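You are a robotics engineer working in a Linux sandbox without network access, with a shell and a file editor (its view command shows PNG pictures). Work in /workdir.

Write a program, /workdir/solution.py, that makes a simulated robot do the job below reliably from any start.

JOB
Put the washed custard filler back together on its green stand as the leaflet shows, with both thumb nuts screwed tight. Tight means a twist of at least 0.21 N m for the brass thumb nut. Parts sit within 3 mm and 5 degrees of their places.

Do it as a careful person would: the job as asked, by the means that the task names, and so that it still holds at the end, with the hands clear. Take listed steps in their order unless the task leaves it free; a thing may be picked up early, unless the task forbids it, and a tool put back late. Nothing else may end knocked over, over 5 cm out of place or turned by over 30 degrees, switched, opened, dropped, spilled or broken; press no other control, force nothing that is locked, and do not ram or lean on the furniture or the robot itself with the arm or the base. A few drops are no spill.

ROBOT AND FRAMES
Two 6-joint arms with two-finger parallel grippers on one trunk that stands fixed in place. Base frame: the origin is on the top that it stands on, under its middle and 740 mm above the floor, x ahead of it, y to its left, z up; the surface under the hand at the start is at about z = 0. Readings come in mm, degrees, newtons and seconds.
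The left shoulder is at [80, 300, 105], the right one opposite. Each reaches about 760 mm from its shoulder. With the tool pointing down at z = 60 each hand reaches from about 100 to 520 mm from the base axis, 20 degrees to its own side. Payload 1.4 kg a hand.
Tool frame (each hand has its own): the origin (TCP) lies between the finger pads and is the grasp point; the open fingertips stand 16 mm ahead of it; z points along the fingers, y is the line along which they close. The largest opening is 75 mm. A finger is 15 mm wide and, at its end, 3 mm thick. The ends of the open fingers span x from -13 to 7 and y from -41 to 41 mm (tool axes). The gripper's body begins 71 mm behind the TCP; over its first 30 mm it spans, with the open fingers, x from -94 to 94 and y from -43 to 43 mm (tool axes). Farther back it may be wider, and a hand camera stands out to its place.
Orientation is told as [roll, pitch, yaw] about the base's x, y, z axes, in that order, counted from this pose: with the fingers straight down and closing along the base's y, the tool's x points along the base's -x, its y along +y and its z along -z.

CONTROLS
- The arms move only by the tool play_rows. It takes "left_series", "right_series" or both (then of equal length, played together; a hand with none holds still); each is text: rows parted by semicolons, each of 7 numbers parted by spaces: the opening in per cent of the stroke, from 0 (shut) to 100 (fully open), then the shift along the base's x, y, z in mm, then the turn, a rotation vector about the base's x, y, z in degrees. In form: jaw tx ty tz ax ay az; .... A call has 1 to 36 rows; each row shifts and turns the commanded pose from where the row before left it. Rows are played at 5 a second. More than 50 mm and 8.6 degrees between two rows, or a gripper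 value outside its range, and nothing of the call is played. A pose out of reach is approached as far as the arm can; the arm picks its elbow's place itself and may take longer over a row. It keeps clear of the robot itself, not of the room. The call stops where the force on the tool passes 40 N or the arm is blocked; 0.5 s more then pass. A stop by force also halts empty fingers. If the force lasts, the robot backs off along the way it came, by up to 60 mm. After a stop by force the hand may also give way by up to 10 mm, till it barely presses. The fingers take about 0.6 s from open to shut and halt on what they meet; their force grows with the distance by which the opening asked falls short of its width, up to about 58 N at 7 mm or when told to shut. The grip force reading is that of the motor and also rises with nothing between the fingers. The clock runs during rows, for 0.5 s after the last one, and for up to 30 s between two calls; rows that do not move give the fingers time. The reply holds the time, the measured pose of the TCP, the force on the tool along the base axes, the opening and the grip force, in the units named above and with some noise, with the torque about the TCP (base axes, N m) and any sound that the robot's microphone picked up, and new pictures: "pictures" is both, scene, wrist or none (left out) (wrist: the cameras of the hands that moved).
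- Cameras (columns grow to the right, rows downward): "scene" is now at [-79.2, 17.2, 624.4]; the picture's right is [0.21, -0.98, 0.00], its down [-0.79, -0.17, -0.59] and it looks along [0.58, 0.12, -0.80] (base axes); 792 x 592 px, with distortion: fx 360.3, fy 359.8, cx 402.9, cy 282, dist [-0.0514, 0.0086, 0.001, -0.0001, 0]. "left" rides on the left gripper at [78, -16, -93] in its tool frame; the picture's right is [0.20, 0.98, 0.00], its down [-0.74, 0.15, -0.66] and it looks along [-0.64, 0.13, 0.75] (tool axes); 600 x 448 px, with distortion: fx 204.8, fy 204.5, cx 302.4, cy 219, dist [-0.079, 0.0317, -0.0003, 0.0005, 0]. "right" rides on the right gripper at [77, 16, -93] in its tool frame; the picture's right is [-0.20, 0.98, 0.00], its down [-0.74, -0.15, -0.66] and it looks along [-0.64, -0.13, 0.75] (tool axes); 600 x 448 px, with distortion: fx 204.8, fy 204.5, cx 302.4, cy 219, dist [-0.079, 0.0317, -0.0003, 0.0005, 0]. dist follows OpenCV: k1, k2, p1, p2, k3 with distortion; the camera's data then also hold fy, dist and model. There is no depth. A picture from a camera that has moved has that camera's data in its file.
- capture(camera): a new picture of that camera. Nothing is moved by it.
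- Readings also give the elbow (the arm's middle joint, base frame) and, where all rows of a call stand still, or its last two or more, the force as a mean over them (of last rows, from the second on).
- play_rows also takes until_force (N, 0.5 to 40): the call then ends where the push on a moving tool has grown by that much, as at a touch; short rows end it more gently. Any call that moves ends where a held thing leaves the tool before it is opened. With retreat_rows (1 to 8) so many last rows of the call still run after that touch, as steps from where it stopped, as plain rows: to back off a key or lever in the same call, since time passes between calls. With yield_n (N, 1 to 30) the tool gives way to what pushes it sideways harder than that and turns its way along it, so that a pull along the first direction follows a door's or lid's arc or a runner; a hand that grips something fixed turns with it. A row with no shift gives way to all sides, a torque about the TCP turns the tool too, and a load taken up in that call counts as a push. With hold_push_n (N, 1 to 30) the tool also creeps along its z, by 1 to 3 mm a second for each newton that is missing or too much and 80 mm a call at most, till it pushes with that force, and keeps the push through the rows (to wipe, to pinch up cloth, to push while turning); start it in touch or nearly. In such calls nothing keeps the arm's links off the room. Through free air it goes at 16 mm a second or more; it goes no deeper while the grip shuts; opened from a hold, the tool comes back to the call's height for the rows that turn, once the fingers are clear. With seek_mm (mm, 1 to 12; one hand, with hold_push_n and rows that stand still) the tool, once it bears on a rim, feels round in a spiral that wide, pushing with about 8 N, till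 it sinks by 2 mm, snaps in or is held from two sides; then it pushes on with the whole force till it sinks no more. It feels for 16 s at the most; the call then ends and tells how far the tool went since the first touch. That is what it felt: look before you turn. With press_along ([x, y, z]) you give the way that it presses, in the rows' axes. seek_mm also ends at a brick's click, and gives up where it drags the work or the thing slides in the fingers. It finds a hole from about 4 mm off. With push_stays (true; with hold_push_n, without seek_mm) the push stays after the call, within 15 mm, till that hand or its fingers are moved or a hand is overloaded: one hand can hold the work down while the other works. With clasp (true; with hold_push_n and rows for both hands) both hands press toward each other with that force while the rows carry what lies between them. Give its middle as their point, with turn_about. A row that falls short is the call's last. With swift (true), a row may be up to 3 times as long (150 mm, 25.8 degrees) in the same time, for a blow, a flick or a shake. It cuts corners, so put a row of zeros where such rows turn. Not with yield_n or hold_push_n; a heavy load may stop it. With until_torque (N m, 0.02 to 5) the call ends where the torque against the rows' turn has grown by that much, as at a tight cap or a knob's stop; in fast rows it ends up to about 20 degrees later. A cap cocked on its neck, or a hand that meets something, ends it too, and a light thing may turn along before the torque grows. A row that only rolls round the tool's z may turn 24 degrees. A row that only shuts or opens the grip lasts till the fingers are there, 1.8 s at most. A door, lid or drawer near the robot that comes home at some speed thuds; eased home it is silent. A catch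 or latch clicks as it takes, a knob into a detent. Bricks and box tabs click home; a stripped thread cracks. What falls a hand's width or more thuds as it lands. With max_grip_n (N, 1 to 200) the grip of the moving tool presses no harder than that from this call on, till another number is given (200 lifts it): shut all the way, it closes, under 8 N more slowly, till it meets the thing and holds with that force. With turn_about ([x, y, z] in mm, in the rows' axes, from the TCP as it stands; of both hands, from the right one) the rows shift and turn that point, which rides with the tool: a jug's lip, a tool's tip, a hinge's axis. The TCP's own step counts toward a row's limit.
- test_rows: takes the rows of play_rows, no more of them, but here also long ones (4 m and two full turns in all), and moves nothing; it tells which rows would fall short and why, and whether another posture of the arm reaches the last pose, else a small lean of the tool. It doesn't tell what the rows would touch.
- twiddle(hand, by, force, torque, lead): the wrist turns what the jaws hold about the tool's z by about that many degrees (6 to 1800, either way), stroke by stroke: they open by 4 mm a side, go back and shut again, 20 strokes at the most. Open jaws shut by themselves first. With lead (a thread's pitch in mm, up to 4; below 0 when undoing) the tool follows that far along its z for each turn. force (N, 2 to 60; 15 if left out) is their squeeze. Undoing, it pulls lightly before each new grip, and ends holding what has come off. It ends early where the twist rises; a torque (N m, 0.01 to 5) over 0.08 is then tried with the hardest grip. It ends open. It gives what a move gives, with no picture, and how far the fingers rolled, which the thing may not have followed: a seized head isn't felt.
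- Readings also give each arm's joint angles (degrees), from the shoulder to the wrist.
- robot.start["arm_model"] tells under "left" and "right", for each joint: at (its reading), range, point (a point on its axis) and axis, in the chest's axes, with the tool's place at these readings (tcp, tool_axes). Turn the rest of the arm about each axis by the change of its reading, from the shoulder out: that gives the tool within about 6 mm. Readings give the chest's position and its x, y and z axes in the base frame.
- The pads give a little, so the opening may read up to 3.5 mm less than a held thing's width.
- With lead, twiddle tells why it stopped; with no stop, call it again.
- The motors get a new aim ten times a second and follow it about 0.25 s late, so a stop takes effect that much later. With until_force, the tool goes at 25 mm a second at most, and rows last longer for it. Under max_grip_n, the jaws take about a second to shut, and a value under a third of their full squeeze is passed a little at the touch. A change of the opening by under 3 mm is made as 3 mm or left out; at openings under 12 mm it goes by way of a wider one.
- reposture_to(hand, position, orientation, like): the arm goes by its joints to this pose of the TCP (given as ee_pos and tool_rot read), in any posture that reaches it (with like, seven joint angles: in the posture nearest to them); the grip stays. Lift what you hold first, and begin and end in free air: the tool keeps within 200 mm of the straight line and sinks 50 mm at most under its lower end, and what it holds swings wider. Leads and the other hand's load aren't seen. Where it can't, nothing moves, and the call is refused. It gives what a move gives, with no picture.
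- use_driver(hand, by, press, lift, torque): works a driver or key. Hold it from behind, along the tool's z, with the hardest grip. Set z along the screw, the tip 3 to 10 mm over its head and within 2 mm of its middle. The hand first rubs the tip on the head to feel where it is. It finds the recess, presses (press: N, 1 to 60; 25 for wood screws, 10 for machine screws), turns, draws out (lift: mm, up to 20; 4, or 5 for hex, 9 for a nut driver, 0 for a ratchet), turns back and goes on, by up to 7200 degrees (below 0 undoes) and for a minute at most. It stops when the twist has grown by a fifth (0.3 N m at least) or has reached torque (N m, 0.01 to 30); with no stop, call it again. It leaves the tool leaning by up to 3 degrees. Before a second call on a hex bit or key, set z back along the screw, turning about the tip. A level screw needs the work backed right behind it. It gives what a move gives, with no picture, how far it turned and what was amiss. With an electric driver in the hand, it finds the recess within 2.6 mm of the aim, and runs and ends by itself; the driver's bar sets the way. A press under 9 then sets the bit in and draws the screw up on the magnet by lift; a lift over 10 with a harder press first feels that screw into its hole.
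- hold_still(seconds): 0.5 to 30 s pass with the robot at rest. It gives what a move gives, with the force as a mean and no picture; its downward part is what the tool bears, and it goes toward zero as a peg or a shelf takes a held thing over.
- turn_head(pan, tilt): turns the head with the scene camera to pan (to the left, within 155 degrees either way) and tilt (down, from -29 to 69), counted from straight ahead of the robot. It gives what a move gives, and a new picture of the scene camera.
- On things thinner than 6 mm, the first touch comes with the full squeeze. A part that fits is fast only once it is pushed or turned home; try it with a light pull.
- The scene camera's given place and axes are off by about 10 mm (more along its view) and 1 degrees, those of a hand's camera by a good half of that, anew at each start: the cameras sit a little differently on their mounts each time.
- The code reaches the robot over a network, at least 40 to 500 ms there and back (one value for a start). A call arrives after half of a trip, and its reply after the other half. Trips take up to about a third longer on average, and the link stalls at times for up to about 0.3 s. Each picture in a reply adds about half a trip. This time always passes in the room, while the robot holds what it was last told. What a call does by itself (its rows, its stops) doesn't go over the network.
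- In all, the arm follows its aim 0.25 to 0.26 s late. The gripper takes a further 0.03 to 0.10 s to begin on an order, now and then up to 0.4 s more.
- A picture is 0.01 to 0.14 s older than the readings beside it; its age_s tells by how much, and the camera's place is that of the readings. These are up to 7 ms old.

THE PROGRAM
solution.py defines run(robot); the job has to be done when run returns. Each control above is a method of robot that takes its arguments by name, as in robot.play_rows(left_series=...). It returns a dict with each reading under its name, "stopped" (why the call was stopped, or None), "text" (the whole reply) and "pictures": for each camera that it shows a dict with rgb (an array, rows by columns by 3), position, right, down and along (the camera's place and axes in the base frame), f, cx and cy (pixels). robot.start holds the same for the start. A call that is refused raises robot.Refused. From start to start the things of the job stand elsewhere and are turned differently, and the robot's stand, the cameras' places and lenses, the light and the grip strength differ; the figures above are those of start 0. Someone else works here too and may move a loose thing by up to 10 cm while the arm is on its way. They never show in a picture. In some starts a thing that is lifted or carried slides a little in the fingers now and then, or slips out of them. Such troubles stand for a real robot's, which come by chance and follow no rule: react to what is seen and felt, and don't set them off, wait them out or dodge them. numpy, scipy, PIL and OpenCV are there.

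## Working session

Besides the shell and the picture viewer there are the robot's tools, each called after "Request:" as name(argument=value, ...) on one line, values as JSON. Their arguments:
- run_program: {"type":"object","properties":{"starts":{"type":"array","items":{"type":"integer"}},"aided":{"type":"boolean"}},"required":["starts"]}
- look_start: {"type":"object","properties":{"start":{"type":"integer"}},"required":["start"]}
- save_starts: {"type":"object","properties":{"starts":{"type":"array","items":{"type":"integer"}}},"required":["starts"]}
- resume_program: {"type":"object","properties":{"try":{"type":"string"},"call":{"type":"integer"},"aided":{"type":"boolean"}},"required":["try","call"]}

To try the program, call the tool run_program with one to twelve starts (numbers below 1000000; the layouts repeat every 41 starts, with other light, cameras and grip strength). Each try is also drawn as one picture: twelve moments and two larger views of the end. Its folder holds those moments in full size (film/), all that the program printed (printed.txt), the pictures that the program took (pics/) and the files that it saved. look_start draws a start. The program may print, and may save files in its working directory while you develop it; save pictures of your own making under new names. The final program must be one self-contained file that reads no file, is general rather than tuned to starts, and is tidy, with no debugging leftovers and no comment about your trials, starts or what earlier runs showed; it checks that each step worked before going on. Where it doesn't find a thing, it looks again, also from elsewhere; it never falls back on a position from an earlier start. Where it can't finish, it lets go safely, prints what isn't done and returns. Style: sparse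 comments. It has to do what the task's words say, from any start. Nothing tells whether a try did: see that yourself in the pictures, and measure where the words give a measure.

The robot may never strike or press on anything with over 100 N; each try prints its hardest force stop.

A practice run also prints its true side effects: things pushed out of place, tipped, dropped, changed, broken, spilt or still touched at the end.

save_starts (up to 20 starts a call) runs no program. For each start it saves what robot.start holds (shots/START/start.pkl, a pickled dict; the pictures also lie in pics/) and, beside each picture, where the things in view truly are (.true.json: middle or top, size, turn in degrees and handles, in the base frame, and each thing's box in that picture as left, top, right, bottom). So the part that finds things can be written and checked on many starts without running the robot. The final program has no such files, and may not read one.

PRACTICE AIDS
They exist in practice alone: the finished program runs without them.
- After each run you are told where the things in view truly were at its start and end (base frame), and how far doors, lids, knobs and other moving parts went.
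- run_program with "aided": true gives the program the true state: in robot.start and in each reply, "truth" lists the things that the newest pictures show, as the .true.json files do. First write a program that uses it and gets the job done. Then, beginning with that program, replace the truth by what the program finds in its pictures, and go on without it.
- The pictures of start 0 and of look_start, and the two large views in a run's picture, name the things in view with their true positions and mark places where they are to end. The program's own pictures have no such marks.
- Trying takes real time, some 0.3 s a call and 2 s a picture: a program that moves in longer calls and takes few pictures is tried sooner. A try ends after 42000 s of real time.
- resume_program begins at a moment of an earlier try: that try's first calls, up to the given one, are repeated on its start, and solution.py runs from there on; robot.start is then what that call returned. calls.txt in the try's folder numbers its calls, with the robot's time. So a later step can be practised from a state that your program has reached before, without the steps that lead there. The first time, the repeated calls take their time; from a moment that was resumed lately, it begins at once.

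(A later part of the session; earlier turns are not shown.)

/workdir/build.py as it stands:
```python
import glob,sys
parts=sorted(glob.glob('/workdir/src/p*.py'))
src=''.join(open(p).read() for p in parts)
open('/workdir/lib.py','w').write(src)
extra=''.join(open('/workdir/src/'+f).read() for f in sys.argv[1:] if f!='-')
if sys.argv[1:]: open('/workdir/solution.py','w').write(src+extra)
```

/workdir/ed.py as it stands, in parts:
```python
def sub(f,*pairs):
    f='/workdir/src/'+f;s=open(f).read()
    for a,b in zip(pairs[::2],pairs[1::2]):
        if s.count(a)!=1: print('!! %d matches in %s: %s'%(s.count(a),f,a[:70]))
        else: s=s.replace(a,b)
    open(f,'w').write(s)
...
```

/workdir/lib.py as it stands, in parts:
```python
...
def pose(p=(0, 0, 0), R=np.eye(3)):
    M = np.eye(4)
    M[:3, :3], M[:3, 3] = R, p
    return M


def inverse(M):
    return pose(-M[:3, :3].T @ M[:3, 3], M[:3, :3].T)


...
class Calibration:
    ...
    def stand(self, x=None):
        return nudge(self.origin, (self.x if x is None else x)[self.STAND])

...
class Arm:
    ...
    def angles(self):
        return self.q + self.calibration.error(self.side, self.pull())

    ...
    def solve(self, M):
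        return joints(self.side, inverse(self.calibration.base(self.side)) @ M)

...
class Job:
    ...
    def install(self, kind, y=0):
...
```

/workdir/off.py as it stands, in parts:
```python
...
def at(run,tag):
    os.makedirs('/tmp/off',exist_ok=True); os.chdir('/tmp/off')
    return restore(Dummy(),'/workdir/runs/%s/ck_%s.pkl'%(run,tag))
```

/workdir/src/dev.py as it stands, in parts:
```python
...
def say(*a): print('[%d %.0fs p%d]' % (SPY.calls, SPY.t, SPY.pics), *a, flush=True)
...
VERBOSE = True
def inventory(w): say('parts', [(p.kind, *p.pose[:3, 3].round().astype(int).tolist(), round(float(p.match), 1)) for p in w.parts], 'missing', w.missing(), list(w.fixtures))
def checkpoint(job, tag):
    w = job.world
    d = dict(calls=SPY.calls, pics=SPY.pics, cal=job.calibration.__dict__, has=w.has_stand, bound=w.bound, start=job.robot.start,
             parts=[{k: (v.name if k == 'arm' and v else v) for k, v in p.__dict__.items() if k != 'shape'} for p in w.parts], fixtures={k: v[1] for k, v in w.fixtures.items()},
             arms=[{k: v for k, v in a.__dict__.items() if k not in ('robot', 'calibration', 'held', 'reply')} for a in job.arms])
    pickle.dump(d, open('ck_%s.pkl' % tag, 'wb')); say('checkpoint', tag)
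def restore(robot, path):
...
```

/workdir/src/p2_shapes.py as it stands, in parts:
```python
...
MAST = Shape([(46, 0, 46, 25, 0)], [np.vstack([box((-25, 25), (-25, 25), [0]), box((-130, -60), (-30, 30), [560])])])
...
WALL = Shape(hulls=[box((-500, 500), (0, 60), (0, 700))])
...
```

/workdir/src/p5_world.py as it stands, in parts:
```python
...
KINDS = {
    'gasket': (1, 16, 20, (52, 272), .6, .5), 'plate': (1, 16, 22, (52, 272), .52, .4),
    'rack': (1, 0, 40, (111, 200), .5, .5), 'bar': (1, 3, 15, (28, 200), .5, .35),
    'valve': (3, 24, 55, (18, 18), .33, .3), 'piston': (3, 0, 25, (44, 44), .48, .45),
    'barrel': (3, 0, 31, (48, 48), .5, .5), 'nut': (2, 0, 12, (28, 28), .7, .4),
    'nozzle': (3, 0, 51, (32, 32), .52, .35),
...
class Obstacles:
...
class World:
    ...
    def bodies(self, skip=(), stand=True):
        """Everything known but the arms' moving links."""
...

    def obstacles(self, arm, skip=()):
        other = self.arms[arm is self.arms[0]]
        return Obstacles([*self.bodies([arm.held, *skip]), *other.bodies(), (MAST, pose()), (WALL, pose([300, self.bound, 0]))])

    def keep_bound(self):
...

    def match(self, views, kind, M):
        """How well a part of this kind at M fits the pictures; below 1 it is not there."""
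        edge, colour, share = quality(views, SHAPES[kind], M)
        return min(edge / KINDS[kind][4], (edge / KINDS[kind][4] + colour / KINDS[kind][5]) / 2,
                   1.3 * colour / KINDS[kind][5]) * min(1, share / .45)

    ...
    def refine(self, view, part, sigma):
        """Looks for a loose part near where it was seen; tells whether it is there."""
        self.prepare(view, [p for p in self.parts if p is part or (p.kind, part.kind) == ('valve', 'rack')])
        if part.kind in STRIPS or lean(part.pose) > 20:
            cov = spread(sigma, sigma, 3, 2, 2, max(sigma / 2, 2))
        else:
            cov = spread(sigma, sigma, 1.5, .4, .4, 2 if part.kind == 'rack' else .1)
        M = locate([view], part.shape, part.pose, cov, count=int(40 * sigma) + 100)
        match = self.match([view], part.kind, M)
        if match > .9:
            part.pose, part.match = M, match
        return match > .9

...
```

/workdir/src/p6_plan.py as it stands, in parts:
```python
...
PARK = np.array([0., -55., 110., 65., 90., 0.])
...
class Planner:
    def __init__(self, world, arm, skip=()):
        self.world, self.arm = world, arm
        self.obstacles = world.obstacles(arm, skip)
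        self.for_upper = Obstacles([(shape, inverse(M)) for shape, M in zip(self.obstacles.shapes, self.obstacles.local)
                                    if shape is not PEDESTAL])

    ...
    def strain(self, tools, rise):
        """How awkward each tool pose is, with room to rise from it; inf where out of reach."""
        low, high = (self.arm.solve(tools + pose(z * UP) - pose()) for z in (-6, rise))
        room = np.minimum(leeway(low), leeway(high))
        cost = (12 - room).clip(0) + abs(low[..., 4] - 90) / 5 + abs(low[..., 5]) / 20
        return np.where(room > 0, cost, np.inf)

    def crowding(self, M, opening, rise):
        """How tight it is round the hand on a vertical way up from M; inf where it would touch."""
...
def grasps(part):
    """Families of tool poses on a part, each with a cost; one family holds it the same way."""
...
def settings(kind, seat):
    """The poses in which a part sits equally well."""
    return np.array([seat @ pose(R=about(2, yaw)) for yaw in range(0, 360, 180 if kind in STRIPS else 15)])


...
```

```bash
cd /workdir && cat src/p6_plan.py src/p7_job.py
```

```text
# ---------------------------------------------------------------- planning

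PARK = np.array([0., -55., 110., 65., 90., 0.])
# Kind: width in the fingers, how low the fingers reach on it, squeeze, height of its foot where it
# first meets its guides and where it sits.
FITS = {
    'gasket': (52, -3, 30, STUD_TOP, SHELF), 'nozzle': (32, 37.5, 25, 84, 48), 'valve': (18, 24.5, 25, 99, 77.3),
    'barrel': (43, 38, 22, 99, 84), 'plate': (52, -4, 200, STUD_TOP, 146), 'nut': (28, 3.5, 30, STUD_TOP, 152),
    'piston': (16, 47, 40, 152, 118.6), 'bar': (28, 2.5, 40, 205.6, 188.1),
}
DROPS = {'gasket': 5, 'nozzle': 25, 'valve': 11, 'barrel': 0, 'plate': -1, 'nut': 14, 'piston': 2, 'bar': 0}
PUSHES = (0, 8, 14, 19, 23, 27, 30)
TILTS = (10, 17, 24, 31, 38, 45, 53)


def facing(yaw, tilt, roll=0):
    return about(2, yaw) @ about(1, -tilt) @ about(0, roll) @ FLIP


def tip_depth(R):
    """How far the finger ends reach below the pads' middle."""
    return -min((R @ ([x, 0, z] - PAD))[2] for z, xs, _ in FINGER[:3] for x in xs)


def holding(kind, yaw, tilt, along=0):
    """The tool's pose in a part's own frame."""
    R = facing(yaw, tilt)
    return pose([0, along, FITS[kind][1] + min(tip_depth(R), 11.5)] - R @ PAD, R)


class Planner:
    def __init__(self, world, arm, skip=()):
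        self.world, self.arm = world, arm
        self.obstacles = world.obstacles(arm, skip)
        self.for_upper = Obstacles([(shape, inverse(M)) for shape, M in zip(self.obstacles.shapes, self.obstacles.local)
                                    if shape is not PEDESTAL])

    def gap(self, q, opening, enough=25., fingers_up=0., load=True):
        arm = self.arm
        tips, *rest, upper, fore, wrist = arm.bodies(q, opening)
        bodies = [(tips[0], shifted(tips[1], fingers_up * UP)), *rest, fore, wrist]
        if load and arm.held:
            bodies.append((arm.held.shape, tips[1] @ arm.grip))
        least = self.for_upper.gap([upper], self.obstacles.gap(bodies, enough), False)
        return Obstacles([upper]).gap(bodies[:3] + bodies[5:], least, False)

    def passable(self, stops, margin, ends):
        arm = self.arm
        path = np.vstack([np.linspace(a, b, int(abs(b - a).max() / 2.5) + 2)[1:] for a, b in zip(stops, stops[1:])])
        tips = np.array([forward(arm.side, q)[:3, 3] for q in (stops[0], *path)])
        along = np.cumsum(length(np.diff(tips, axis=0)))
        need = np.minimum(margin, np.minimum(ends[0] + .2 * along, ends[1] + .2 * (along[-1] - along)) - 2)
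        return all(self.gap(path[k], arm.jaw if arm.held is None else arm.opening, need[k] + 1) >= need[k]
                   for k in RNG.permutation(len(path)))

    def route(self, goal, margin=25.):
        arm = self.arm
        start = arm.angles()
        ends = [self.gap(q, arm.opening, margin) for q in (start, goal)]
        options = [[start, goal]]
        for k in range(150):
            raised = np.zeros((2, 6))
            raised[:, 1:4] = RNG.uniform([-45, -25, -10], [0, 30, 15], (2, 3)) * (k + 12) / 110
            raised[:, 4:] = RNG.normal(0, k / 8, (2, 2))
            between = np.array([RNG.uniform(0, .15), RNG.uniform(.85, 1)] if k % 3 else [RNG.uniform(.2, .8)])
            vias = start + np.outer(between, goal - start) + raised[:len(between)]
            options.append([start, *vias.clip(Q_MIN, Q_MAX), goal])
        options.sort(key=lambda stops: length(np.diff(stops, axis=0) * [1, 1, 1, .6, .5, .3]).sum())
        for allowed in (margin, margin / 2):
            for stops in options:
                if self.passable(stops, allowed, ends):
                    return stops
        raise Trouble('no free way for the ' + arm.name + ' arm')

    def vantage(self, points, earlier=(), margin=35., distances=(150, 330)):
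        """A posture from which the hand's camera sees most of the points, unlike the earlier ones."""
        arm, world = self.arm, self.world
        middle, mount = points.mean(0), world.calibration.mount(arm.side)
        outward = heading(middle - [60, 300 * arm.side, 0])
        tools = []
        for yaw, tilt, roll, x, y, far in RNG.uniform((-100, -25, -45, -.6, -.8, distances[0]),
                                                      (100, 45, 45, .6, -.2, distances[1]), (2500, 6)):
            R, ray = facing(outward + yaw, tilt, roll), np.array([x, y, 1])
            tools.append(pose(middle - R @ apply(mount, far * ray / length(ray)), R))
        tools = np.array(tools)
        qs = arm.solve(tools)
        usable = (leeway(qs) > 3) & (tools[:, 2, 3] > 125)
        view, ranked = View(world.robot.start['pictures'][arm.name], pose()), []
        around = [body for body in world.bodies(stand=False) if body[0].high[2] > 100]
        for M, q in zip(tools[usable][:200], qs[usable]):
            view.pose, view.bodies = M @ mount, arm.hand(M, arm.opening)[:2] + around
            novelty = min([length((q - other) * [1.5, 1.5, 1.5, 1.5, 1, .6]) for other in earlier] + [90])
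            ranked.append((view.shows(points).mean() + novelty / 200 - length(view.pose[:3, 3] - middle) / 800, tuple(q)))
        for _, q in sorted(ranked, reverse=True)[:60]:
            if self.gap(np.array(q), arm.opening, margin + 1) > margin:
                return np.array(q)
        return None

    def strain(self, tools, rise):
        """How awkward each tool pose is, with room to rise from it; inf where out of reach."""
        low, high = (self.arm.solve(tools + pose(z * UP) - pose()) for z in (-6, rise))
        room = np.minimum(leeway(low), leeway(high))
        cost = (12 - room).clip(0) + abs(low[..., 4] - 90) / 5 + abs(low[..., 5]) / 20
        return np.where(room > 0, cost, np.inf)

    def crowding(self, M, opening, rise):
        """How tight it is round the hand on a vertical way up from M; inf where it would touch."""
        least = 16.
        for z in np.linspace(0, rise, int(rise / 25) + 2):
            least = self.gap(self.arm.solve(shifted(M, z * UP)), opening, least, 7., False)
            if least < 4:
                return np.inf
        return 90 * (1 / least - 1 / 16)

    def best(self, tools, opening, rise, extra=0.):
        """Cost and index of the best of these tool poses."""
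        costs, found = self.strain(tools, rise) + extra, (np.inf, None)
        for k in np.argsort(costs):
            if costs[k] >= found[0] - 2:
                break
            cost = costs[k] + self.crowding(tools[k], opening, rise)
            if cost < found[0]:
                found = cost, k
        return found


def open_width(kind, margin=26):
    return min(75, FITS[kind][0] + margin)


def grasps(part):
    """Families of tool poses on a part, each with a cost; one family holds it the same way."""
    kind, M = part.kind, part.pose
    if kind in STRIPS:
        offsets = {'gasket': (0, 12, 30, 66), 'plate': (0,), 'bar': (0, 20, 38)}[kind]
        families = [(tilt + along / 5, [M @ holding(kind, yaw, tilt, sign * along)])
                    for tilt, along, sign, yaw in product(TILTS, offsets, (-1, 1), (-90, 90)) if along or sign > 0]
    elif lean(M) < 20:
        families = [(tilt, [M @ holding(kind, yaw, tilt) for yaw in range(0, 360, 15)]) for tilt in TILTS]
    else:
        top = heading(M[2, :2])
        families = [(abs(tilt) + 20 * (tilt < 0), [M @ holding(kind, top + yaw + more, tilt) for yaw in (0, 180) for more in (-12, 0, 12)])
                    for tilt in range(-60, 71, 10)]
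    for cost, tools in families:
        tools = np.array(tools)
        sunk = np.array([1.2 + tip_depth(T[:3, :3]) - apply(T, PAD)[2] for T in tools]).clip(0)
        tools[:, 2, 3] += sunk
        if sunk.min() < 5:
            yield cost, tools[sunk < 5]


def settings(kind, seat):
    """The poses in which a part sits equally well."""
    return np.array([seat @ pose(R=about(2, yaw)) for yaw in range(0, 360, 180 if kind in STRIPS else 15)])


def plan_move(world, arm, part, places, rise):
    """Cost, grasp and final part pose of the best way for one arm to bring the part to one of the places."""
    planner, kind, found = Planner(world, arm), part.kind, (np.inf, None, None)
    placer = Planner(world, arm, [part])
    options = []
    for cost, tools in grasps(part):
        ends = places @ inverse(part.pose) @ tools[0]
        options.append((cost + planner.strain(tools, 45).min() + placer.strain(ends, rise).min(), cost, tools))
    for bound, cost, tools in sorted(options, key=lambda option: option[0]):
        if bound >= found[0] - 2:
            break
        pick, k = planner.best(tools, open_width(kind), 45)
        if k is not None:
            place, j = placer.best(places @ inverse(part.pose) @ tools[k], open_width(kind, 12), rise)
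            if cost + pick + place < found[0]:
                found = cost + pick + place, tools[k], places[j]
    return found


# ---------------------------------------------------------------- the job

class Lost(Trouble):
    pass


class Job:
    def __init__(self, robot):
        self.robot, self.world = robot, World(robot)
        self.arms, self.calibration = self.world.arms, self.world.calibration

    def move(self, arm, path, **options):
        ran = arm.follow(path, **options)
        self.check_hold(arm)
        if not ran:
            raise Trouble(f'the {arm.name} arm was stopped: {arm.reply["stopped"]}')

    def check_hold(self, arm):
        if arm.held and abs(arm.opening - FITS[arm.held.kind][0]) > 7:
            raise Lost(f'the {arm.held.kind} is not in the fingers')

    def travel(self, arm, goal, margin=25., **options):
        if abs(goal - arm.angles()).max() > .3:
            self.move(arm, arm.swing(Planner(self.world, arm).route(goal, margin)), **options)

    def park(self, arm):
        if abs(arm.angles() - PARK).max() > 8:
            self.travel(arm, PARK)

    def take_turn(self, arm):
        self.park(self.arms[arm is self.arms[0]])

    def slide(self, arm, M, step=8., **options):
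        self.move(arm, arm.straight(arm.tool(), M, step), **options)

    def overview(self, pan, tilt=53):
        reply = self.robot.turn_head(pan=pan, tilt=tilt)
        for arm in self.arms:
            arm.read(reply)
        return self.world.scene_view(reply['pictures']['scene'])

    def scan(self, view):
        world = self.world
        for kind in world.missing():
            world.discover(view, kind)
            if kind == 'plate' and world.count('plate') and 'rails' not in world.fixtures:
                world.find_rails([view])

    def prepare(self):
        world = self.world
        for arm in self.arms:
            world.gauge_gripper(arm)
        view = world.scene_view(self.robot.start['pictures']['scene'])
        world.find_stand(view)
        world.find_leaflet(view)
        for arm in self.arms:
            self.move(arm, arm.swing([arm.angles(), arm.angles() - [0, 30, 0, 0, 0, 0], PARK]))
        view = self.overview(8)
        if not (world.has_stand and world.gauge(view) or world.find_stand(view)):
            raise Trouble('the stand is not to be seen')
        world.find_leaflet(view)
        self.scan(view)
        views = []
        points = apply(self.calibration.stand(), np.vstack([box((-55, 55), (-140, 0, 140), [8]), box([0], STUDS, (SHELF, STUD_TOP))]))
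        for arm in self.arms:
            self.take_turn(arm)
            tried, good = [], 0
            while good < 5 and len(tried) < 9:
                q = Planner(world, arm).vantage(points, tried, 50 if good < 2 else 30)
                tried.append(q)
                self.travel(arm, q, 45 if good < 2 else 25, picture=True)
                view = world.wrist_view(arm)
                if world.gauge(view):
                    good += 1
                    views.append(view)
        self.park(arm)
        world.parts, world.fixtures = [], {}
        view = self.overview(8)
        world.gauge(view)
        world.find_leaflet(view)
        self.scan(view)
        for view in views:
            world.review(view)
            self.scan(view)

    def look(self, arm):
        view = self.world.wrist_view(arm)
        if visible_edges(self.world.prepare(view, stand=False), STAND, self.calibration.stand())[2] > .25:
            self.world.gauge(view)
        return view

    def above(self, arm, M, height):
        """Joint angles that put the tool over M at a height, leaning outward as far as that takes."""
        outward = heading(M[:3, 3] - [60, 300 * arm.side, 0])
        planner = Planner(self.world, arm)
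        for more, higher in product(range(0, 50, 5), (0, 25, 60)):
            N = nudge(M, np.r_[0, 0, height + higher - M[2, 3], about(2, outward) @ [0, -more, 0]])
            q = arm.solve(N)
            if leeway(q) > 0 and planner.gap(q, arm.opening) > 12:
                return q
        raise Trouble('no room over the place')

    def pick(self, arm, part, plan):
        world, kind = self.world, part.kind
        self.take_turn(arm)
        arm.jaw = open_width(kind)
        grasp = plan()[1]
        self.travel(arm, self.above(arm, grasp, max(125, grasp[2, 3] + 45)), picture=True)
        view = self.look(arm)
        if not world.refine(view, part, 8):
            raise Lost(f'the {kind} is not where it was')
        world.review(view)
        _, grasp, place = plan()
        grip = inverse(grasp) @ part.pose
        self.travel(arm, arm.run_up(shifted(grasp, 35 * UP))[0], 12)
        arm.settle(shifted(grasp, 30 * UP), 1.5, tries=1, picture=True)
        before = part.pose
        if not world.refine(self.look(arm), part, 2):
            raise Lost(f'the {kind} is not where it was')
        grasp = part.pose @ inverse(before) @ grasp
        self.slide(arm, shifted(grasp, 6 * UP), 5, still=0)
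        arm.settle(grasp, .9, tries=3)
        arm.play(still=6, jaws=[0] * 6, max_grip_n=FITS[kind][2])
        arm.held, arm.grip, part.arm = part, inverse(arm.tool()) @ part.pose, arm
        arm.grip[1, 3] -= apply(arm.grip, [0, 0, FITS[kind][1] + 9])[1]
        arm.taken = arm.grip
        self.check_hold(arm)
        self.slide(arm, shifted(arm.tool(), 40 * UP), 6)
        return place

    def aimed(self, arm, seat, height, aside=(0, 0)):
        """The tool's pose that holds the part over its seat with its foot at a height."""
        return self.calibration.stand() @ shifted(seat, [*aside, height - seat[2, 3]]) @ inverse(arm.grip)

    def foot(self, arm):
        return inverse(self.calibration.stand()) @ arm.tool() @ arm.grip

    def inspect(self, arm):
        view = self.look(arm)
        if not self.world.weigh(view, arm):
            raise Lost(f'the {arm.held.kind} is not seen in the fingers')

    def enter(self, arm, seat, depth=7.):
        kind = arm.held.kind
        entry = FITS[kind][3]
        guides = [[0, y, 0] for y in {'gasket': STUDS, 'plate': STUDS, 'bar': STATIONS}.get(kind, [0])]
        self.travel(arm, arm.solve(self.aimed(arm, seat, entry + 16)), picture=True)
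        self.inspect(arm)
        for attempt in range(8):
            for _ in range(2):
                arm.settle(self.aimed(arm, seat, entry + 4), .6, apply(arm.grip, guides))
                self.inspect(arm)
                if length((apply(self.foot(arm), guides) - apply(seat, guides))[:, :2]).max() < .9:
                    break
            arm.shift(self.aimed(arm, seat, entry - depth))
            if apply(self.foot(arm), guides)[:, 2].max() < entry - depth / 2:
                return
            self.slide(arm, self.aimed(arm, seat, entry + 8), 4)
        raise Trouble(f'the {kind} does not go in')

    def lower(self, arm, seat):
        arm.shift(self.aimed(arm, seat, seat[2, 3] + DROPS[arm.held.kind]), 3)

    def release(self, arm):
        part, seat = arm.held, self.foot(arm)
        arm.relax()
        arm.set_jaw(open_width(part.kind, 12))
        part.seat, part.arm, arm.held = seat, None, None
        self.slide(arm, shifted(arm.tool(), 35 * UP), 6, picture=True)

    def install(self, kind, y=0):
        world = self.world
        entry, height = FITS[kind][3:]
        places = self.calibration.stand() @ settings(kind, pose([0, y, height]))
        rise = entry - height + 20
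        options = [(plan_move(world, arm, part, places, rise)[0], k, j) for k, arm in enumerate(self.arms)
                   for j, part in enumerate(world.parts) if part.kind == kind and part.seat is None]
        cost, k, j = min(options)
        if cost == np.inf:
            raise Trouble(f'no way to bring the {kind}')
        arm, part = self.arms[k], world.parts[j]
        place = self.pick(arm, part, lambda: plan_move(world, arm, part, places, rise))
        seat = pose([0, y, height], about(2, heading((inverse(self.calibration.stand()) @ place)[:3, 0])))
        if kind in STRIPS:
            seat = pose([0, y, height], about(2, 0 if seat[0, 0] > 0 else 180))
        self.enter(arm, seat)
        self.lower(arm, seat)
        self.release(arm)
        part.seat = seat
        self.verify(arm, part, seat)

    def verify(self, arm, part, seat):
        found = self.world.seated(self.look(arm), part, seat, 25)
        say('seated', part.kind, None if found is None else offset(found, seat))
        if found is not None and found[2, 3] > seat[2, 3] + 1.8 and part.kind == 'nozzle':
            part.seat = found
            self.press(arm, part, seat)
            part.seat = seat
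            say('seated', offset(self.world.seated(self.look(arm), part, seat, 25), seat))

    def press(self, arm, part, seat):
        """Pushes a tight part home with the ends of the fingers."""
        stand, top = self.calibration.stand(), part.shape.high[2]
        arm.jaw = 17
        tools = np.array([stand @ part.seat @ pose([0, 0, top]) @ pose(R=facing(yaw, tilt)) @ pose([-4, 0, -15.5])
                          for tilt in TILTS[:3] for yaw in range(0, 360, 15)])
        M = tools[Planner(self.world, arm, [part]).best(tools, 17, 20, np.repeat(TILTS[:3], 24))[1]]
        self.travel(arm, arm.run_up(shifted(M, 12 * UP))[0], 8)
        arm.settle(shifted(M, 3 * UP), .8, tries=2)
        home = shifted(M, (seat[2, 3] - part.seat[2, 3]) * UP)
        for before, force in zip(PUSHES, PUSHES[1:]):
            path = np.tile(arm.solve(home), (8, 1))
            ran = arm.play(arm.aims(path, np.linspace(before, force, 8))[0], 2)
            say('press', force, offset(arm.tool(), home), arm.force)
            if not ran or arm.tool()[2, 3] < home[2, 3] - .5:
                break
        arm.relax()
        arm.shift(shifted(home, 35 * UP), 6, picture=True)
```

```bash
cd /workdir && cat src/dev.py src/x1.py src/x2.py off.py t1.py ed.py last.sh dbg.py; ls runs | tail -20; cat mont.py tab.py
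```

```text
# ---- dev hooks
import pickle, time, os, sys
np.set_printoptions(precision=2, suppress=True, linewidth=190)
REC = []
def draw(view, items, scale=1.5):
    im = cv2.resize(np.uint8(view.image[..., ::-1].clip(0, 255)), None, fx=scale, fy=scale, interpolation=cv2.INTER_CUBIC)
    for shape, M, col in items:
        for u in (view.project(visible_edges(view, shape, M)[0]) + .5) * scale - .5:
            if 0 <= u[0] < im.shape[1] - 1 and 0 <= u[1] < im.shape[0] - 1: im[int(round(u[1])), int(round(u[0]))] = col
    return im
class Spy:
    def __init__(s, robot, calls=0): s.r, s.start, s.Refused, s.calls, s.t, s.pics = robot, robot.start, robot.Refused, calls, 0, 0
    def __getattr__(s, name):
        if name.startswith('_'): raise AttributeError(name)
        def call(**kw):
            r = getattr(s.r, name)(**kw); s.calls += 1; s.t = r.get('time_s', s.t); s.pics += bool(r.get('pictures'))
            if r.get('stopped') or any('reach' in k or 'sound' in k or 'heard' in k for k in r): say('!!', name, r.get('stopped'), {k: str(v)[:100] for k, v in r.items() if 'reach' in k or 'sound' in k or 'heard' in k})
            return r
        return call
SPY = None
def say(*a): print('[%d %.0fs p%d]' % (SPY.calls, SPY.t, SPY.pics), *a, flush=True)
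def keep(tag, view, **more):
    d = dict(tag=tag, image=np.uint8(view.image.clip(0, 255).round()), raw=view.raw, pose=view.pose, focal=view.focal, middle=view.middle, lens=view.lens, call=SPY.calls, **more)
    d.pop('image'); os.makedirs('v', exist_ok=True); pickle.dump(d, open('v/%03d_%s.pkl' % (SPY.pics, tag), 'wb'))
def snap(tag, view, items):
    os.makedirs('o', exist_ok=True); cv2.imwrite('o/%03d_%s.jpg' % (SPY.pics, tag), draw(view, items), [1, 93])
_vi = View.__init__
def vi(s, picture, *a): _vi(s, picture, *a); s.raw = np.asarray(picture['rgb'])
View.__init__ = vi
_g = World.gauge
def g(s, view):
    before = inverse(view.eye(s.calibration.x)) @ s.calibration.stand(); ok = _g(s, view); M = s.calibration.stand()
    if VERBOSE or not ok: say('gauge', ok, np.array(quality([view], STAND, M)), 'jump', offset(view.pose @ before, M), 'stand', M[:2, 3], round(heading(M[:3, 0]), 2))
    snap('stand', view, [(STAND, M, (0, 255, 255))]); return ok
World.gauge = g
_r = World.refine
def r(s, view, part, sigma):
    before = part.pose; ok = _r(s, view, part, sigma)
    if sigma != 6 and (VERBOSE or not ok): say('refine', part.kind, ok, np.array(quality([view], part.shape, part.pose)), 'at', part.pose[:3, 3], 'lean %.1f' % lean(part.pose), 'jump', offset(part.pose, before))
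    if sigma != 6: snap(part.kind, view, [(part.shape, part.pose, (0, 255, 255))]); keep(part.kind, view, M=part.pose)
    return ok
World.refine = r
_s = Arm.settle
def st(s, M, *a, **k):
    n = SPY.calls; ok = _s(s, M, *a, **k)
    if VERBOSE: say('settle', ok, SPY.calls - n, offset(s.tool(), M))
    return ok
Arm.settle = st
_w = World.weigh
def wg(s, view, arm):
    g0 = arm.grip; ok = _w(s, view, arm); M = view.pose @ inverse(s.calibration.mount(arm.side)) @ arm.grip; F = inverse(s.calibration.stand()) @ M
    if VERBOSE or not ok: say('weigh', arm.held.kind, ok, np.array(quality([view], arm.held.shape, M)), 'jump', offset(arm.grip, g0), 'foot', F[:3, 3], 'up', np.degrees(F[:2, 2]))
    snap('held', view, [(arm.held.shape, M, (0, 255, 255))]); keep('held_' + arm.held.kind, view, M=M, tool=M @ inverse(arm.grip), opening=arm.opening, side=arm.side); return ok
World.weigh = wg
_se = World.seated
def se(s, view, part, seat, proud):
    r = _se(s, view, part, seat, proud); M = s.calibration.stand() @ (seat if r is None else r)
    if VERBOSE: say('   q', np.array(quality([view], part.shape, M)))
    snap('seat', view, [(part.shape, M, (0, 255, 255))]); keep('seat_' + part.kind, view, M=M, S=s.calibration.stand()); return r
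World.seated = se
_p = Arm.play
def pl(s, aims=(), still=0, **k):
    ok = _p(s, aims, still, **k)
    with open('plays.pkl', 'ab') as f: pickle.dump(dict(call=SPY.calls, side=s.side, aim=s.aim, q=s.q, force=s.force, moment=s.moment, lag=s.lag.copy(), held=s.held and s.held.kind, ok=ok, still=still), f)
    if VERBOSE and (s.held or 'max_grip_n' in k):
        F = inverse(s.calibration.stand()) @ s.tool() @ s.grip if s.held else s.tool()
        say('   play', s.name[0], 'foot' if s.held else 'tool', F[:3, 3], np.degrees(F[:2, 2]).round(1), 'yaw %.1f' % heading(F[:3, 0]), 'pull', s.pull().round(1), 'F', s.force, 'op', s.opening, s.reply[s.name + '_grasp_force'])
    return ok
Arm.play = pl
_pm = plan_move
def plan_move(world, arm, part, places, rise):
    t = time.process_time(); r = _pm(world, arm, part, places, rise)
    if VERBOSE: say('plan', arm.name, part.kind, part.pose[:2, 3].round(), 'cost %.0f' % r[0], '' if r[1] is None else (arm.solve(r[1]).round(), arm.solve(r[2] @ inverse(part.pose) @ r[1]).round(), 'tilt %.0f' % (180 - lean(r[1]))), '%.1fs' % (time.process_time() - t))
    return r
VERBOSE = True
def inventory(w): say('parts', [(p.kind, *p.pose[:3, 3].round().astype(int).tolist(), round(float(p.match), 1)) for p in w.parts], 'missing', w.missing(), list(w.fixtures))
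def checkpoint(job, tag):
    w = job.world
    d = dict(calls=SPY.calls, pics=SPY.pics, cal=job.calibration.__dict__, has=w.has_stand, bound=w.bound, start=job.robot.start,
             parts=[{k: (v.name if k == 'arm' and v else v) for k, v in p.__dict__.items() if k != 'shape'} for p in w.parts], fixtures={k: v[1] for k, v in w.fixtures.items()},
             arms=[{k: v for k, v in a.__dict__.items() if k not in ('robot', 'calibration', 'held', 'reply')} for a in job.arms])
    pickle.dump(d, open('ck_%s.pkl' % tag, 'wb')); say('checkpoint', tag)
def restore(robot, path):
    global SPY
    d = pickle.load(open(path, 'rb')); SPY = Spy(robot, d['calls']); SPY.pics = d['pics']; SPY.start = d['start']; job = Job(SPY); w = job.world
    job.calibration.__dict__.update(d['cal']); w.has_stand, w.bound = d['has'], d['bound']; w.fixtures = {k: (SHAPES[k], M) for k, M in d['fixtures'].items()}
    for a, e in zip(job.arms, d['arms']): a.__dict__.update(e); a.reply = {}
    for e in d['parts']:
        p = Part(e['kind'], e['pose']); p.__dict__.update(e); w.parts.append(p)
        if p.arm: p.arm = [a for a in job.arms if a.name == p.arm][0]; p.arm.held = p
    return job
def fresh(robot):
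    global SPY
    SPY = Spy(robot); return Job(SPY)
def run(robot):
    global VERBOSE
    job = restore(robot, '/workdir/runs/033_start0/ck_nozzle.pkl'); VERBOSE = False; w = job.world; cal = job.calibration
    def lower(arm, seat):
        for z in range(89, 70, -3):
            arm.shift(job.aimed(arm, seat, z)); say('z', z, job.foot(arm)[:3, 3], arm.force, arm.opening)
        job.inspect(arm); say('insp', job.foot(arm)[:3, 3], np.degrees(job.foot(arm)[:2, 2]))
    def enter(arm, seat, e=job.enter):
        e(arm, seat); say('entered', job.foot(arm)[:3, 3], np.degrees(job.foot(arm)[:2, 2]), arm.force, 'grip', arm.grip[:3, 3]); checkpoint(job, 'in%d' % seat[1, 3])
    job.lower, job.enter = lower, enter
    for y in STATIONS:
        job.install('valve', y)
        say([(t['centre'], t['tilt']) for t in job.arms[0].reply['truth'] if 'valve' in t['name']])
def show(job, arm, part):
    w = job.world; other = job.arms[arm is job.arms[0]]
    best = None
    for k in range(4000):
        R = facing(-arm.side * RNG.uniform(20, 70), RNG.uniform(60, 90), RNG.uniform(-10, 10))
        M = pose([RNG.uniform(300, 420), RNG.uniform(-30, 30), RNG.uniform(300, 380)], R)
        q = arm.solve(M)
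        if leeway(q) > 5 and Planner(w, arm).gap(q, arm.opening, 61) > 60: break
    job.travel(arm, q, picture=True); view = w.wrist_view(arm); w.bodies()
    keep('own_' + part.kind, view, M=part.pose)
    mount = job.calibration.mount(other.side)
    for el in (0, -35, -70, 45):
        w.bodies(); pl = Planner(w, other); mid = part.middle(); found = None
        view = View(job.robot.start['pictures'][other.name], pose())
        for k in range(30000):
            az, e = RNG.uniform(0, 360), el + RNG.uniform(-1, 1) * (6 + k / 1200)
            d = part.pose[:3, :3] @ about(2, az) @ about(1, -e) @ [1, 0, 0]
            far = RNG.uniform(1, 1.3) * {'bar': 90, 'piston': 85}.get(part.kind, 60) * (1 + k / 40000)
            ray = np.array([RNG.uniform(-.5, .5), RNG.uniform(-.7, -.2), 1]); ray /= length(ray)
            C = Rotation.align_vectors([-d], [ray])[0].as_matrix(); C = turn(d * RNG.uniform(0, 360)) @ C
            cam = pose(mid + far * d, C); M = cam @ inverse(mount); q = other.solve(M)
            if not leeway(q) > 3: continue
            view.pose, view.bodies = cam, other.hand(M, other.opening)[:2] + arm.hand(arm.tool(), arm.opening)
            if visible_edges(view, part.shape, part.pose)[2] < (.6 if part.kind != 'bar' else .4): continue
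            if pl.gap(q, other.opening, 15) > 14: found = q; break
        if found is None: say('no view', el); continue
        try: job.travel(other, found, 20, picture=True)
        except Trouble as t: say(t); continue
        view = w.wrist_view(other); keep('show_' + part.kind, view, M=part.pose); snap('show', view, [(part.shape, part.pose, (0, 255, 255))]); say('view', part.kind, round(e), round(far))
    job.park(other)
def run(robot):
    global VERBOSE
    job = restore(robot, '/workdir/runs/011_start0/ck_ready.pkl'); w = job.world; VERBOSE = False
    for kind in ('nozzle', 'valve', 'barrel', 'piston', 'nut', 'bar'):
        try:
            opts = [(plan_move(w, arm, p, np.array([p.pose]), 45)[0], k, j) for k, arm in enumerate(job.arms) for j, p in enumerate(w.parts) if p.kind == kind]
            c, k, j = min(opts); arm, part = job.arms[k], w.parts[j]; say(kind, c, arm.name)
            job.pick(arm, part, lambda: plan_move(w, arm, part, np.array([part.pose]), 45))
            T = arm.tool(); q = arm.angles(); say('opening', arm.opening)
            show(job, arm, part)
            job.travel(arm, q); arm.settle(shifted(T, -3 * UP), 1); job.slide(arm, shifted(T, -38 * UP), 4)
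            arm.set_jaw(open_width(kind)); w.bodies(); part.arm = arm.held = None
            job.slide(arm, shifted(arm.tool(), 50 * UP), 6)
        except Trouble as t:
            say('trouble', t); return
"""offline: job = at('033_start0','barrel')"""
import os,sys,subprocess
os.chdir('/workdir')
import glob
src=''.join(open(p).read() for p in sorted(glob.glob('/workdir/src/p*.py')))+open('/workdir/src/dev.py').read()
exec(compile(src,'offsrc','exec'))
from mont import mont
class Dummy:
    Refused=Exception; start=None
def at(run,tag):
    os.makedirs('/tmp/off',exist_ok=True); os.chdir('/tmp/off')
    return restore(Dummy(),'/workdir/runs/%s/ck_%s.pkl'%(run,tag))
from off import *
job=at('033_start0','barrel');w=job.world;inventory(w)
part=[p for p in w.parts if p.kind=='plate'][0]
places=job.calibration.stand()@settings('plate',pose([0,0,146]))
for arm in job.arms:
    print(arm.name,arm.angles())
    pl=Planner(w,arm);pc=Planner(w,arm,[part])
    for cost,tools in grasps(part):
        ends=places@inverse(part.pose)@tools[0]
        a,b=pl.strain(tools,45),pc.strain(ends,42)
        print(cost,a,b,arm.solve(tools[0]).round(),'|',arm.solve(ends[b.argmin()]).round(),np.isfinite(a[0]) and pl.crowding(tools[0],75,45),np.isfinite(b.min()) and pc.crowding(ends[b.argmin()],64,42))
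def sub(f,*pairs):
    f='/workdir/src/'+f;s=open(f).read()
    for a,b in zip(pairs[::2],pairs[1::2]):
        if s.count(a)!=1: print('!! %d matches in %s: %s'%(s.count(a),f,a[:70]))
        else: s=s.replace(a,b)
    open(f,'w').write(s)
def add(f,t): open('/workdir/src/'+f,'a').write(t)
def func(f,text):
    """replace (or append) the def/class whose header starts text"""
    import re
    f='/workdir/src/'+f;s=open(f).read();text=text.strip('\n')+'\n';head=text.split('\n')[0];ind=len(head)-len(head.lstrip());key=re.match(r'\s*(def \w+\(|class \w+)',head).group(0)
    L=s.split('\n');I=[i for i,l in enumerate(L) if l.startswith(key)]
    if len(I)>1: print('!! ambiguous',key);return
    if not I: s=s.rstrip('\n')+'\n'+('\n' if ind else '\n\n')+text
    else:
        i=I[0];j=i+1
        while j<len(L) and (not L[j].strip() or len(L[j])-len(L[j].lstrip())>ind): j+=1
        while not L[j-1].strip(): j-=1
        s='\n'.join(L[:i]+text.rstrip('\n').split('\n')+L[j:])
    open(f,'w').write(s)
#!/bin/bash
d=$(ls -d /workdir/runs/* | tail -1); echo $d; cat $d/printed.txt | sed 's/  */ /g; s/\[ /[/g; s/ \]/]/g; s/array//g'
import pickle,cv2,numpy as np
import lib
from lib import *
from mont import mont
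np.set_printoptions(precision=2,suppress=True,linewidth=200)
def given(p): return pose(p['position'],Rotation.from_matrix(np.array([p['right'],p['down'],p['along']]).T).as_matrix())
def draw(view,items,scale=2,im=None,col=(0,255,255)):
    if im is None: im=cv2.resize(np.uint8(view.image[...,::-1].clip(0,255)),None,fx=scale,fy=scale,interpolation=cv2.INTER_CUBIC)
    for shape,M,*c in items:
        X=visible_edges(view,shape,M)[0] if len(shape.edges) else apply(M,shape.surface())
        for u in (view.project(X)+.5)*scale-.5:
            if 0<=u[0]<im.shape[1]-1 and 0<=u[1]<im.shape[0]-1: im[int(round(u[1])),int(round(u[0]))]=c[0] if c else col
    return im
def armbodies(d,h):
    s=SIDES[h];L=links(s,np.delete(d[h+'_joint angles'],2))
    return list(zip(LINKS,L))+[(fingers(75),L[3]),(palm(s),L[3]),(camera(s),L[3]),(PEDESTAL,pose([60,300*s,0]))]
017_start0
018_start0
019_start0
020_start0
021_start0
022_start0
023_start0
024_start0
025_start0
026_start0
027_start0
028_start2
028_start3
028_start4
029_start0
030_start4
031_start0
032_start0
033_start0
034_start0
import cv2,sys,numpy as np
def mont(files,out,cols=2,scale=1.0,crop=None,labels=None):
    ims=[]
    for i,f in enumerate(files):
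        im=cv2.imread(f) if isinstance(f,str) else f.copy()
        if crop: im=im[crop[1]:crop[3],crop[0]:crop[2]]
        im=cv2.resize(im,None,fx=scale,fy=scale,interpolation=cv2.INTER_CUBIC if scale>1 else cv2.INTER_AREA)
        l=labels[i] if labels else (f[-34:] if isinstance(f,str) else str(i))
        cv2.putText(im,l,(4,14),0,0.45,(0,0,0),3);cv2.putText(im,l,(4,14),0,0.45,(0,255,255),1)
        ims.append(im)
    h=max(i.shape[0] for i in ims);w=max(i.shape[1] for i in ims)
    rows=(len(ims)+cols-1)//cols
    M=np.zeros((rows*h,cols*w,3),np.uint8)
    for k,im in enumerate(ims): M[k//cols*h:k//cols*h+im.shape[0],k%cols*w:k%cols*w+im.shape[1]]=im
    cv2.imwrite(out,M)
if __name__=='__main__':
    mont(sys.argv[4:],sys.argv[1],int(sys.argv[2]),float(sys.argv[3]))
import json,glob,sys
def things(s):
    out={}
    for c in ['scene','left','right']:
        try: d=json.load(open(f'shots/{s}/pics/000_{c}.true.json'))
        except: continue
        for t in d['things']:
            out[(t['name'],tuple(t['centre']))]=t
    return sorted(out.values(),key=lambda t:t['name'])
if __name__=='__main__':
  for s in map(int,sys.argv[1:]):
    print('==',s)
    for t in things(s):
        print('  ',t['name'],[int(x) for x in t['centre']],[int(x) for x in t['size']],t['yaw'],t['tilt'],t['foot_top_z'],{k:v for k,v in t.items() if k not in('name','centre','size','yaw','tilt','foot_top_z','box')} or '')
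```

View /workdir/start0/pics/000_scene.png

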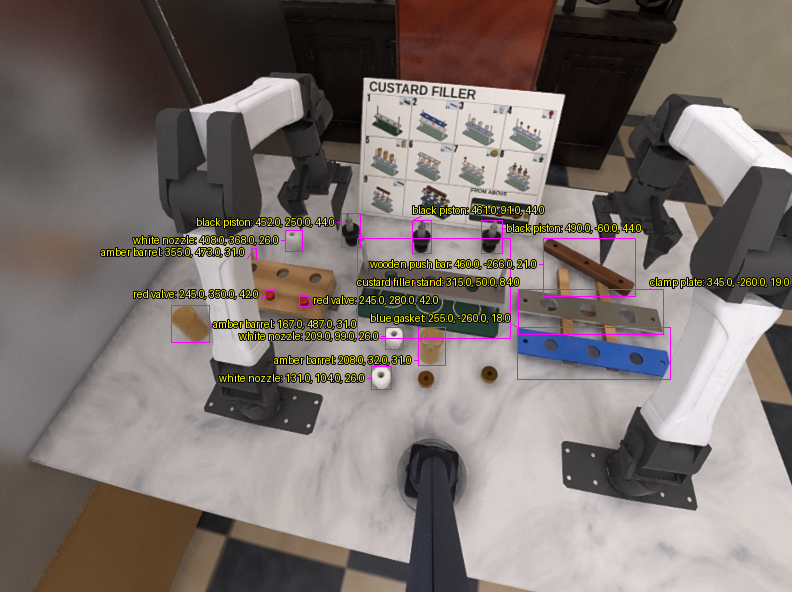

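```bash
cd /workdir && cat > t1.py <<'E'
from off import *
job=at('033_start0','barrel');w=job.world;inventory(w)
part=[p for p in w.parts if p.kind=='plate'][0]
places=job.calibration.stand()@settings('plate',pose([0,0,146]))
print([a.angles().round() for a in job.arms])
job.arms[0].q=PARK.copy();job.arms[0].aim=PARK.copy()
for arm in job.arms[1:]:
    pl=Planner(w,arm);pc=Planner(w,arm,[part])
    for cost,tools in grasps(part):
        ends=places@inverse(part.pose)@tools[0]
        a,b=pl.strain(tools,45),pc.strain(ends,42)
        print(cost,a,b,arm.solve(tools[0]).round(),'|',arm.solve(ends[b.argmin()]).round(),np.isfinite(a[0]) and pl.crowding(tools[0],75,45),np.isfinite(b.min()) and pc.crowding(ends[b.argmin()],64,42))
E
python t1.py
```

```text
[209 0s p66] parts [('gasket', 313, 49, 80, 1.5), ('plate', 340, -263, 19, 1.5), ('rack', 275, 350, -1, 1.6), ('bar', 461, -273, 5, 1.8), ('valve', 313, 49, 77, 2.6), ('valve', 312, -27, 77, 2.5), ('valve', 314, 125, 77, 2.6), ('piston', 453, 250, -3, 1.6), ('piston', 484, -63, 0, 1.3), ('piston', 458, 86, -1, 1.5), ('barrel', 314, 125, 84, 1.4), ('barrel', 312, -27, 84, 1.5), ('nut', 180, -75, 0, 1.3), ('nut', 150, 30, -2, 1.4), ('nozzle', 314, 125, 48, 1.4), ('nozzle', 312, -27, 48, 1.5), ('nozzle', 313, 49, 48, 1.5), ('barrel', 313, 49, 84, 1.4)] missing [] ['leaflet', 'rails']
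[array([ 35.,  10.,  83.,  78.,  87., -10.]), array([  1., -56., 112.,  64.,  89.,   0.])]
10.0 [6.67] [inf inf] [  5.   3. 120.  59. 100.  95.] | [ 54.  42.  35. 111.  95. 145.] 2.244117496516655 False
10.0 [6.03] [inf inf] [ 10.   3. 120.  56.  80. -79.] | [ 56.  42.  35.  94.  84. -33.] 2.2441174965164215 False
17.0 [8.47] [inf inf] [  9.   4. 118.  61. 106. 100.] | [ 56.  nan  nan  nan  99. 147.] 2.2441174965164215 False
17.0 [7.66] [inf inf] [  5.   2. 120.  56.  73. -84.] | [ 54.  31.  53.  82.  79. -34.] 2.244117496516538 False
24.0 [15.29] [  inf 16.43] [ 14.   6. 117.  64. 113. 105.] | [ 52.  24.  65.  71.  75. -34.] 2.2441174965166164 2.5270026984012857
24.0 [9.3] [16.43   inf] [  1.   3. 121.  57.  66. -89.] | [ 52.  24.  65.  71.  75. -34.] 2.2441174965167336 2.5270026984013407
31.0 [22.45] [ inf 6.07] [ 18.   9. 115.  68. 119. 111.] | [ 50.  17.  76.  61.  70. -35.] 2.2441174965166164 2.5808090230611542
31.0 [10.94] [6.07  inf] [ -4.   4. 121.  58.  59. -94.] | [ 50.  17.  76.  61.  70. -35.] 2.244117496516538 2.5808090230611542
38.0 [inf] [ inf 6.63] [ 22.  13. 113.  72. 124. 117.] | [ 48.  12.  85.  52.  65. -34.] False inf
38.0 [12.55] [6.63  inf] [  -8.    6.  120.   61.   52. -100.] | [ 48.  12.  85.  52.  65. -34.] 2.24411749651669 inf
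45.0 [inf] [ inf 7.59] [ 25.  17. 110.  77. 129. 124.] | [ 46.   7.  94.  42.  60. -33.] False inf
45.0 [20.57] [7.59  inf] [ -12.    9.  120.   64.   46. -106.] | [ 46.   7.  94.  42.  60. -33.] inf inf
53.0 [inf] [ inf 8.64] [ 29.  23. 107.  83. 133. 132.] | [ 44.   2. 104.  30.  55. -31.] False inf
53.0 [inf] [8.64  inf] [ -16.   14.  118.   69.   40. -115.] | [ 44.   2. 104.  30.  55. -31.] False inf
```

```bash
cd /workdir && cat > /tmp/e.py <<'E'
from ed import *
sub('p5_world.py','''    def obstacles(self, arm, skip=()):
        other = self.arms[arm is self.arms[0]]
        return Obstacles([*self.bodies([arm.held, *skip]), *other.bodies(), (MAST, pose()), (WALL, pose([300, self.bound, 0]))])
''','''    def obstacles(self, arm, skip=(), other_at=None):
        other = self.arms[arm is self.arms[0]].bodies(other_at)
        return Obstacles([*self.bodies([arm.held, *skip]), *other, (MAST, pose()), (WALL, pose([300, self.bound, 0]))])
''')
sub('p6_plan.py','''    def __init__(self, world, arm, skip=()):
        self.world, self.arm = world, arm
        self.obstacles = world.obstacles(arm, skip)''','''    def __init__(self, world, arm, skip=(), other_at=None):
        self.world, self.arm = world, arm
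        self.obstacles = world.obstacles(arm, skip, other_at)''',
'''    planner, kind, found = Planner(world, arm), part.kind, (np.inf, None, None)
    placer = Planner(world, arm, [part])''','''    planner, kind, found = Planner(world, arm, (), PARK), part.kind, (np.inf, None, None)
    placer = Planner(world, arm, [part], PARK)''')
open('src/x1.py','w').write('''
def run(robot):
    global VERBOSE
    job = restore(robot, '/workdir/runs/033_start0/ck_barrel.pkl'); w = job.world; cal = job.calibration
    job.install('plate')
    checkpoint(job, 'plate')
    say([(t['centre'], t['tilt'], t['yaw']) for t in job.arms[0].reply['truth'] if 'plate' in t['name']])
''')
E
PYTHONPATH=. python /tmp/e.py && python build.py dev.py x1.py && python -c "import solution"
```

```text
(no output)
```

Request:
resume_program(try="033_start0", call=209, aided=true)

```text
start 0: the program crashed; ended at 632 s after 2 calls; force stops 0; side effects: none; picture: runs/035_start0/film.png
truly, at the start (base frame, mm): custard filler stand middle [315.0, 50.0, 84.0], turned -90.0 degrees; white nozzle middle [408.0, 368.0, 26.0], turned 17.0 degrees; white nozzle middle [209.0, 99.0, 26.0], turned -172.0 degrees; white nozzle middle [131.0, 104.0, 26.0], turned -152.0 degrees; blue gasket middle [255.0, -260.0, 18.0], turned -90.0 degrees; red valve middle [245.0, 420.0, 42.0], turned -90.0 degrees; red valve middle [245.0, 350.0, 42.0], turned -90.0 degrees; red valve middle [245.0, 280.0, 42.0], turned -90.0 degrees; amber barrel middle [355.0, 473.0, 31.0], turned 30.0 degrees; amber barrel middle [208.0, 32.0, 31.0], turned 175.0 degrees; amber barrel middle [167.0, 487.0, 31.0], turned -76.0 degrees; clamp plate middle [345.0, -260.0, 19.0], turned -90.0 degrees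; wooden push bar middle [460.0, -266.0, 21.0], turned 52.0 degrees; black piston middle [490.0, -60.0, 44.0], turned -4.0 degrees; black piston middle [452.0, 250.0, 44.0], turned -57.0 degrees; black piston middle [461.0, 91.0, 44.0], turned 20.0 degrees
truly, at the end (base frame, mm): custard filler stand middle [315.0, 50.0, 84.0], turned -90.0 degrees; blue gasket middle [315.0, 50.0, 82.0], turned -90.0 degrees; red valve middle [471.0, -40.0, 9.0], turned -33.0 degrees; red valve middle [434.0, 72.0, 9.0], turned 76.0 degrees; amber barrel middle [315.0, 51.0, 115.0], turned -45.0 degrees; amber barrel middle [314.0, -25.0, 115.0], turned 174.0 degrees; amber barrel middle [314.0, 127.0, 115.0], turned -120.0 degrees; clamp plate middle [345.0, -260.0, 19.0], turned -90.0 degrees; wooden push bar middle [460.0, -266.0, 22.0], turned 52.0 degrees; black piston middle [490.0, -60.0, 44.0], turned -4.0 degrees; black piston middle [452.0, 250.0, 44.0], turned -57.0 degrees; black piston middle [461.0, 91.0, 44.0], turned 20.0 degrees; brass thumb nut middle [181.0, -77.0, 9.0], turned 34.0 degrees; brass thumb nut middle [152.0, 31.0, 9.0], turned 9.0 degrees; leaflet middle [639.0, 50.0, 133.0], turned -90.0 degrees
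[209 0s p66] plan left plate [ 340. -263.] cost inf  0.0s
[209 0s p66] plan right plate [ 340. -263.] cost 53 (array([ -4.,   4., 121.,  58.,  59., -94.]), array([ 50.,  17.,  76.,  61.,  70., -35.]), 'tilt 31') 0.0s
[210 627s p66] plan right plate [ 340. -263.] cost 53 (array([ -4.,   4., 121.,  58.,  59., -94.]), array([ 50.,  17.,  76.,  61.,  70., -35.]), 'tilt 31') 0.0s
[211 632s p67] gauge True [0.64 0.44 0.51] jump [ 0.99  0.88  2.04  0.25 -0.43 -0.06] stand [312.96  49.78] -0.38
[211 632s p67] refine plate False [0.77 0.1  0.72] at [ 339.97 -263.16   19.24] lean 0.7 jump [0. 0. 0. 0. 0. 0.]
Traceback (most recent call last):
  File "solution.py", line 1524, in run
    job.install('plate')
    ~~~~~~~~~~~^^^^^^^^^
  File "solution.py", line 1387, in install
    place = self.pick(arm, part, lambda: plan_move(world, arm, part, places, rise))
  File "solution.py", line 1316, in pick
    raise Lost(f'the {kind} is not where it was')
<run_path>.Lost: the plate is not where it was
```

```bash
cd /workdir && ls runs/035_start0/o runs/035_start0/pics | head
```

```text
runs/035_start0/o:
067_plate.jpg
067_stand.jpg

runs/035_start0/pics:
258_left.json
258_left.png
260_right.json
260_right.png
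```

View /workdir/runs/035_start0/o/067_plate.jpg

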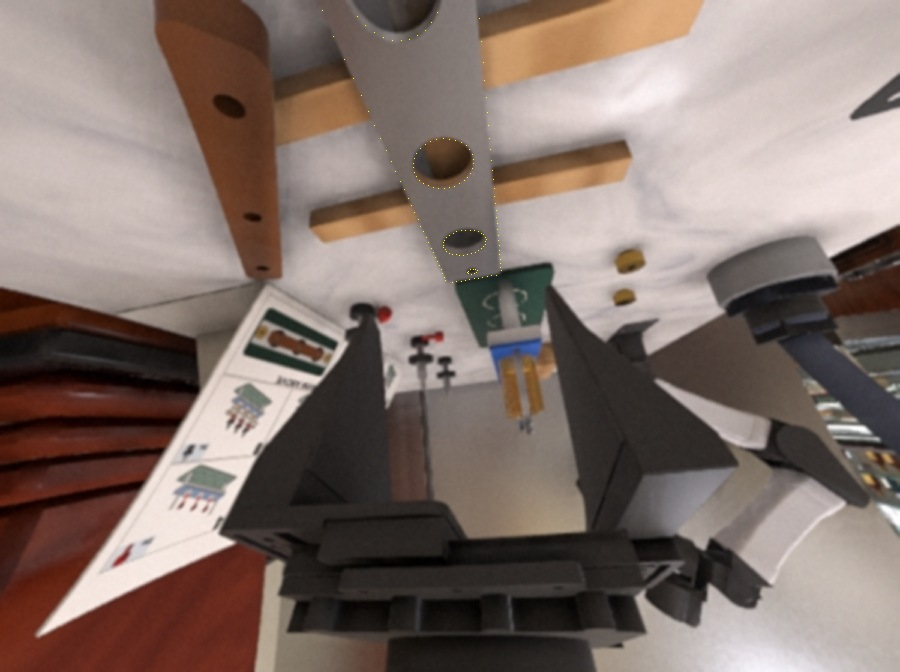

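```bash
cd /workdir && cat > /tmp/e.py <<'E'
from ed import *
sub('p5_world.py','''        match = self.match([view], part.kind, M)
        if match > .9:
''','''        match = self.match([view], part.kind, M, True)
        if match > .9:
''','''    def match(self, views, kind, M):''','''    def match(self, views, kind, M, expected=False):''',
'''        return min(edge / KINDS[kind][4], (edge / KINDS[kind][4] + colour / KINDS[kind][5]) / 2,
                   1.3 * colour / KINDS[kind][5]) * min(1, share / .45)''',
'''        edge, colour = edge / KINDS[kind][4], colour / KINDS[kind][5]
        return max(min(edge, (edge + colour) / 2, 1.3 * colour), .8 * edge * expected) * min(1, share / .45)''')
E
PYTHONPATH=. python /tmp/e.py && python build.py dev.py x1.py && python -c "import solution"
```

```text
(no output)
```

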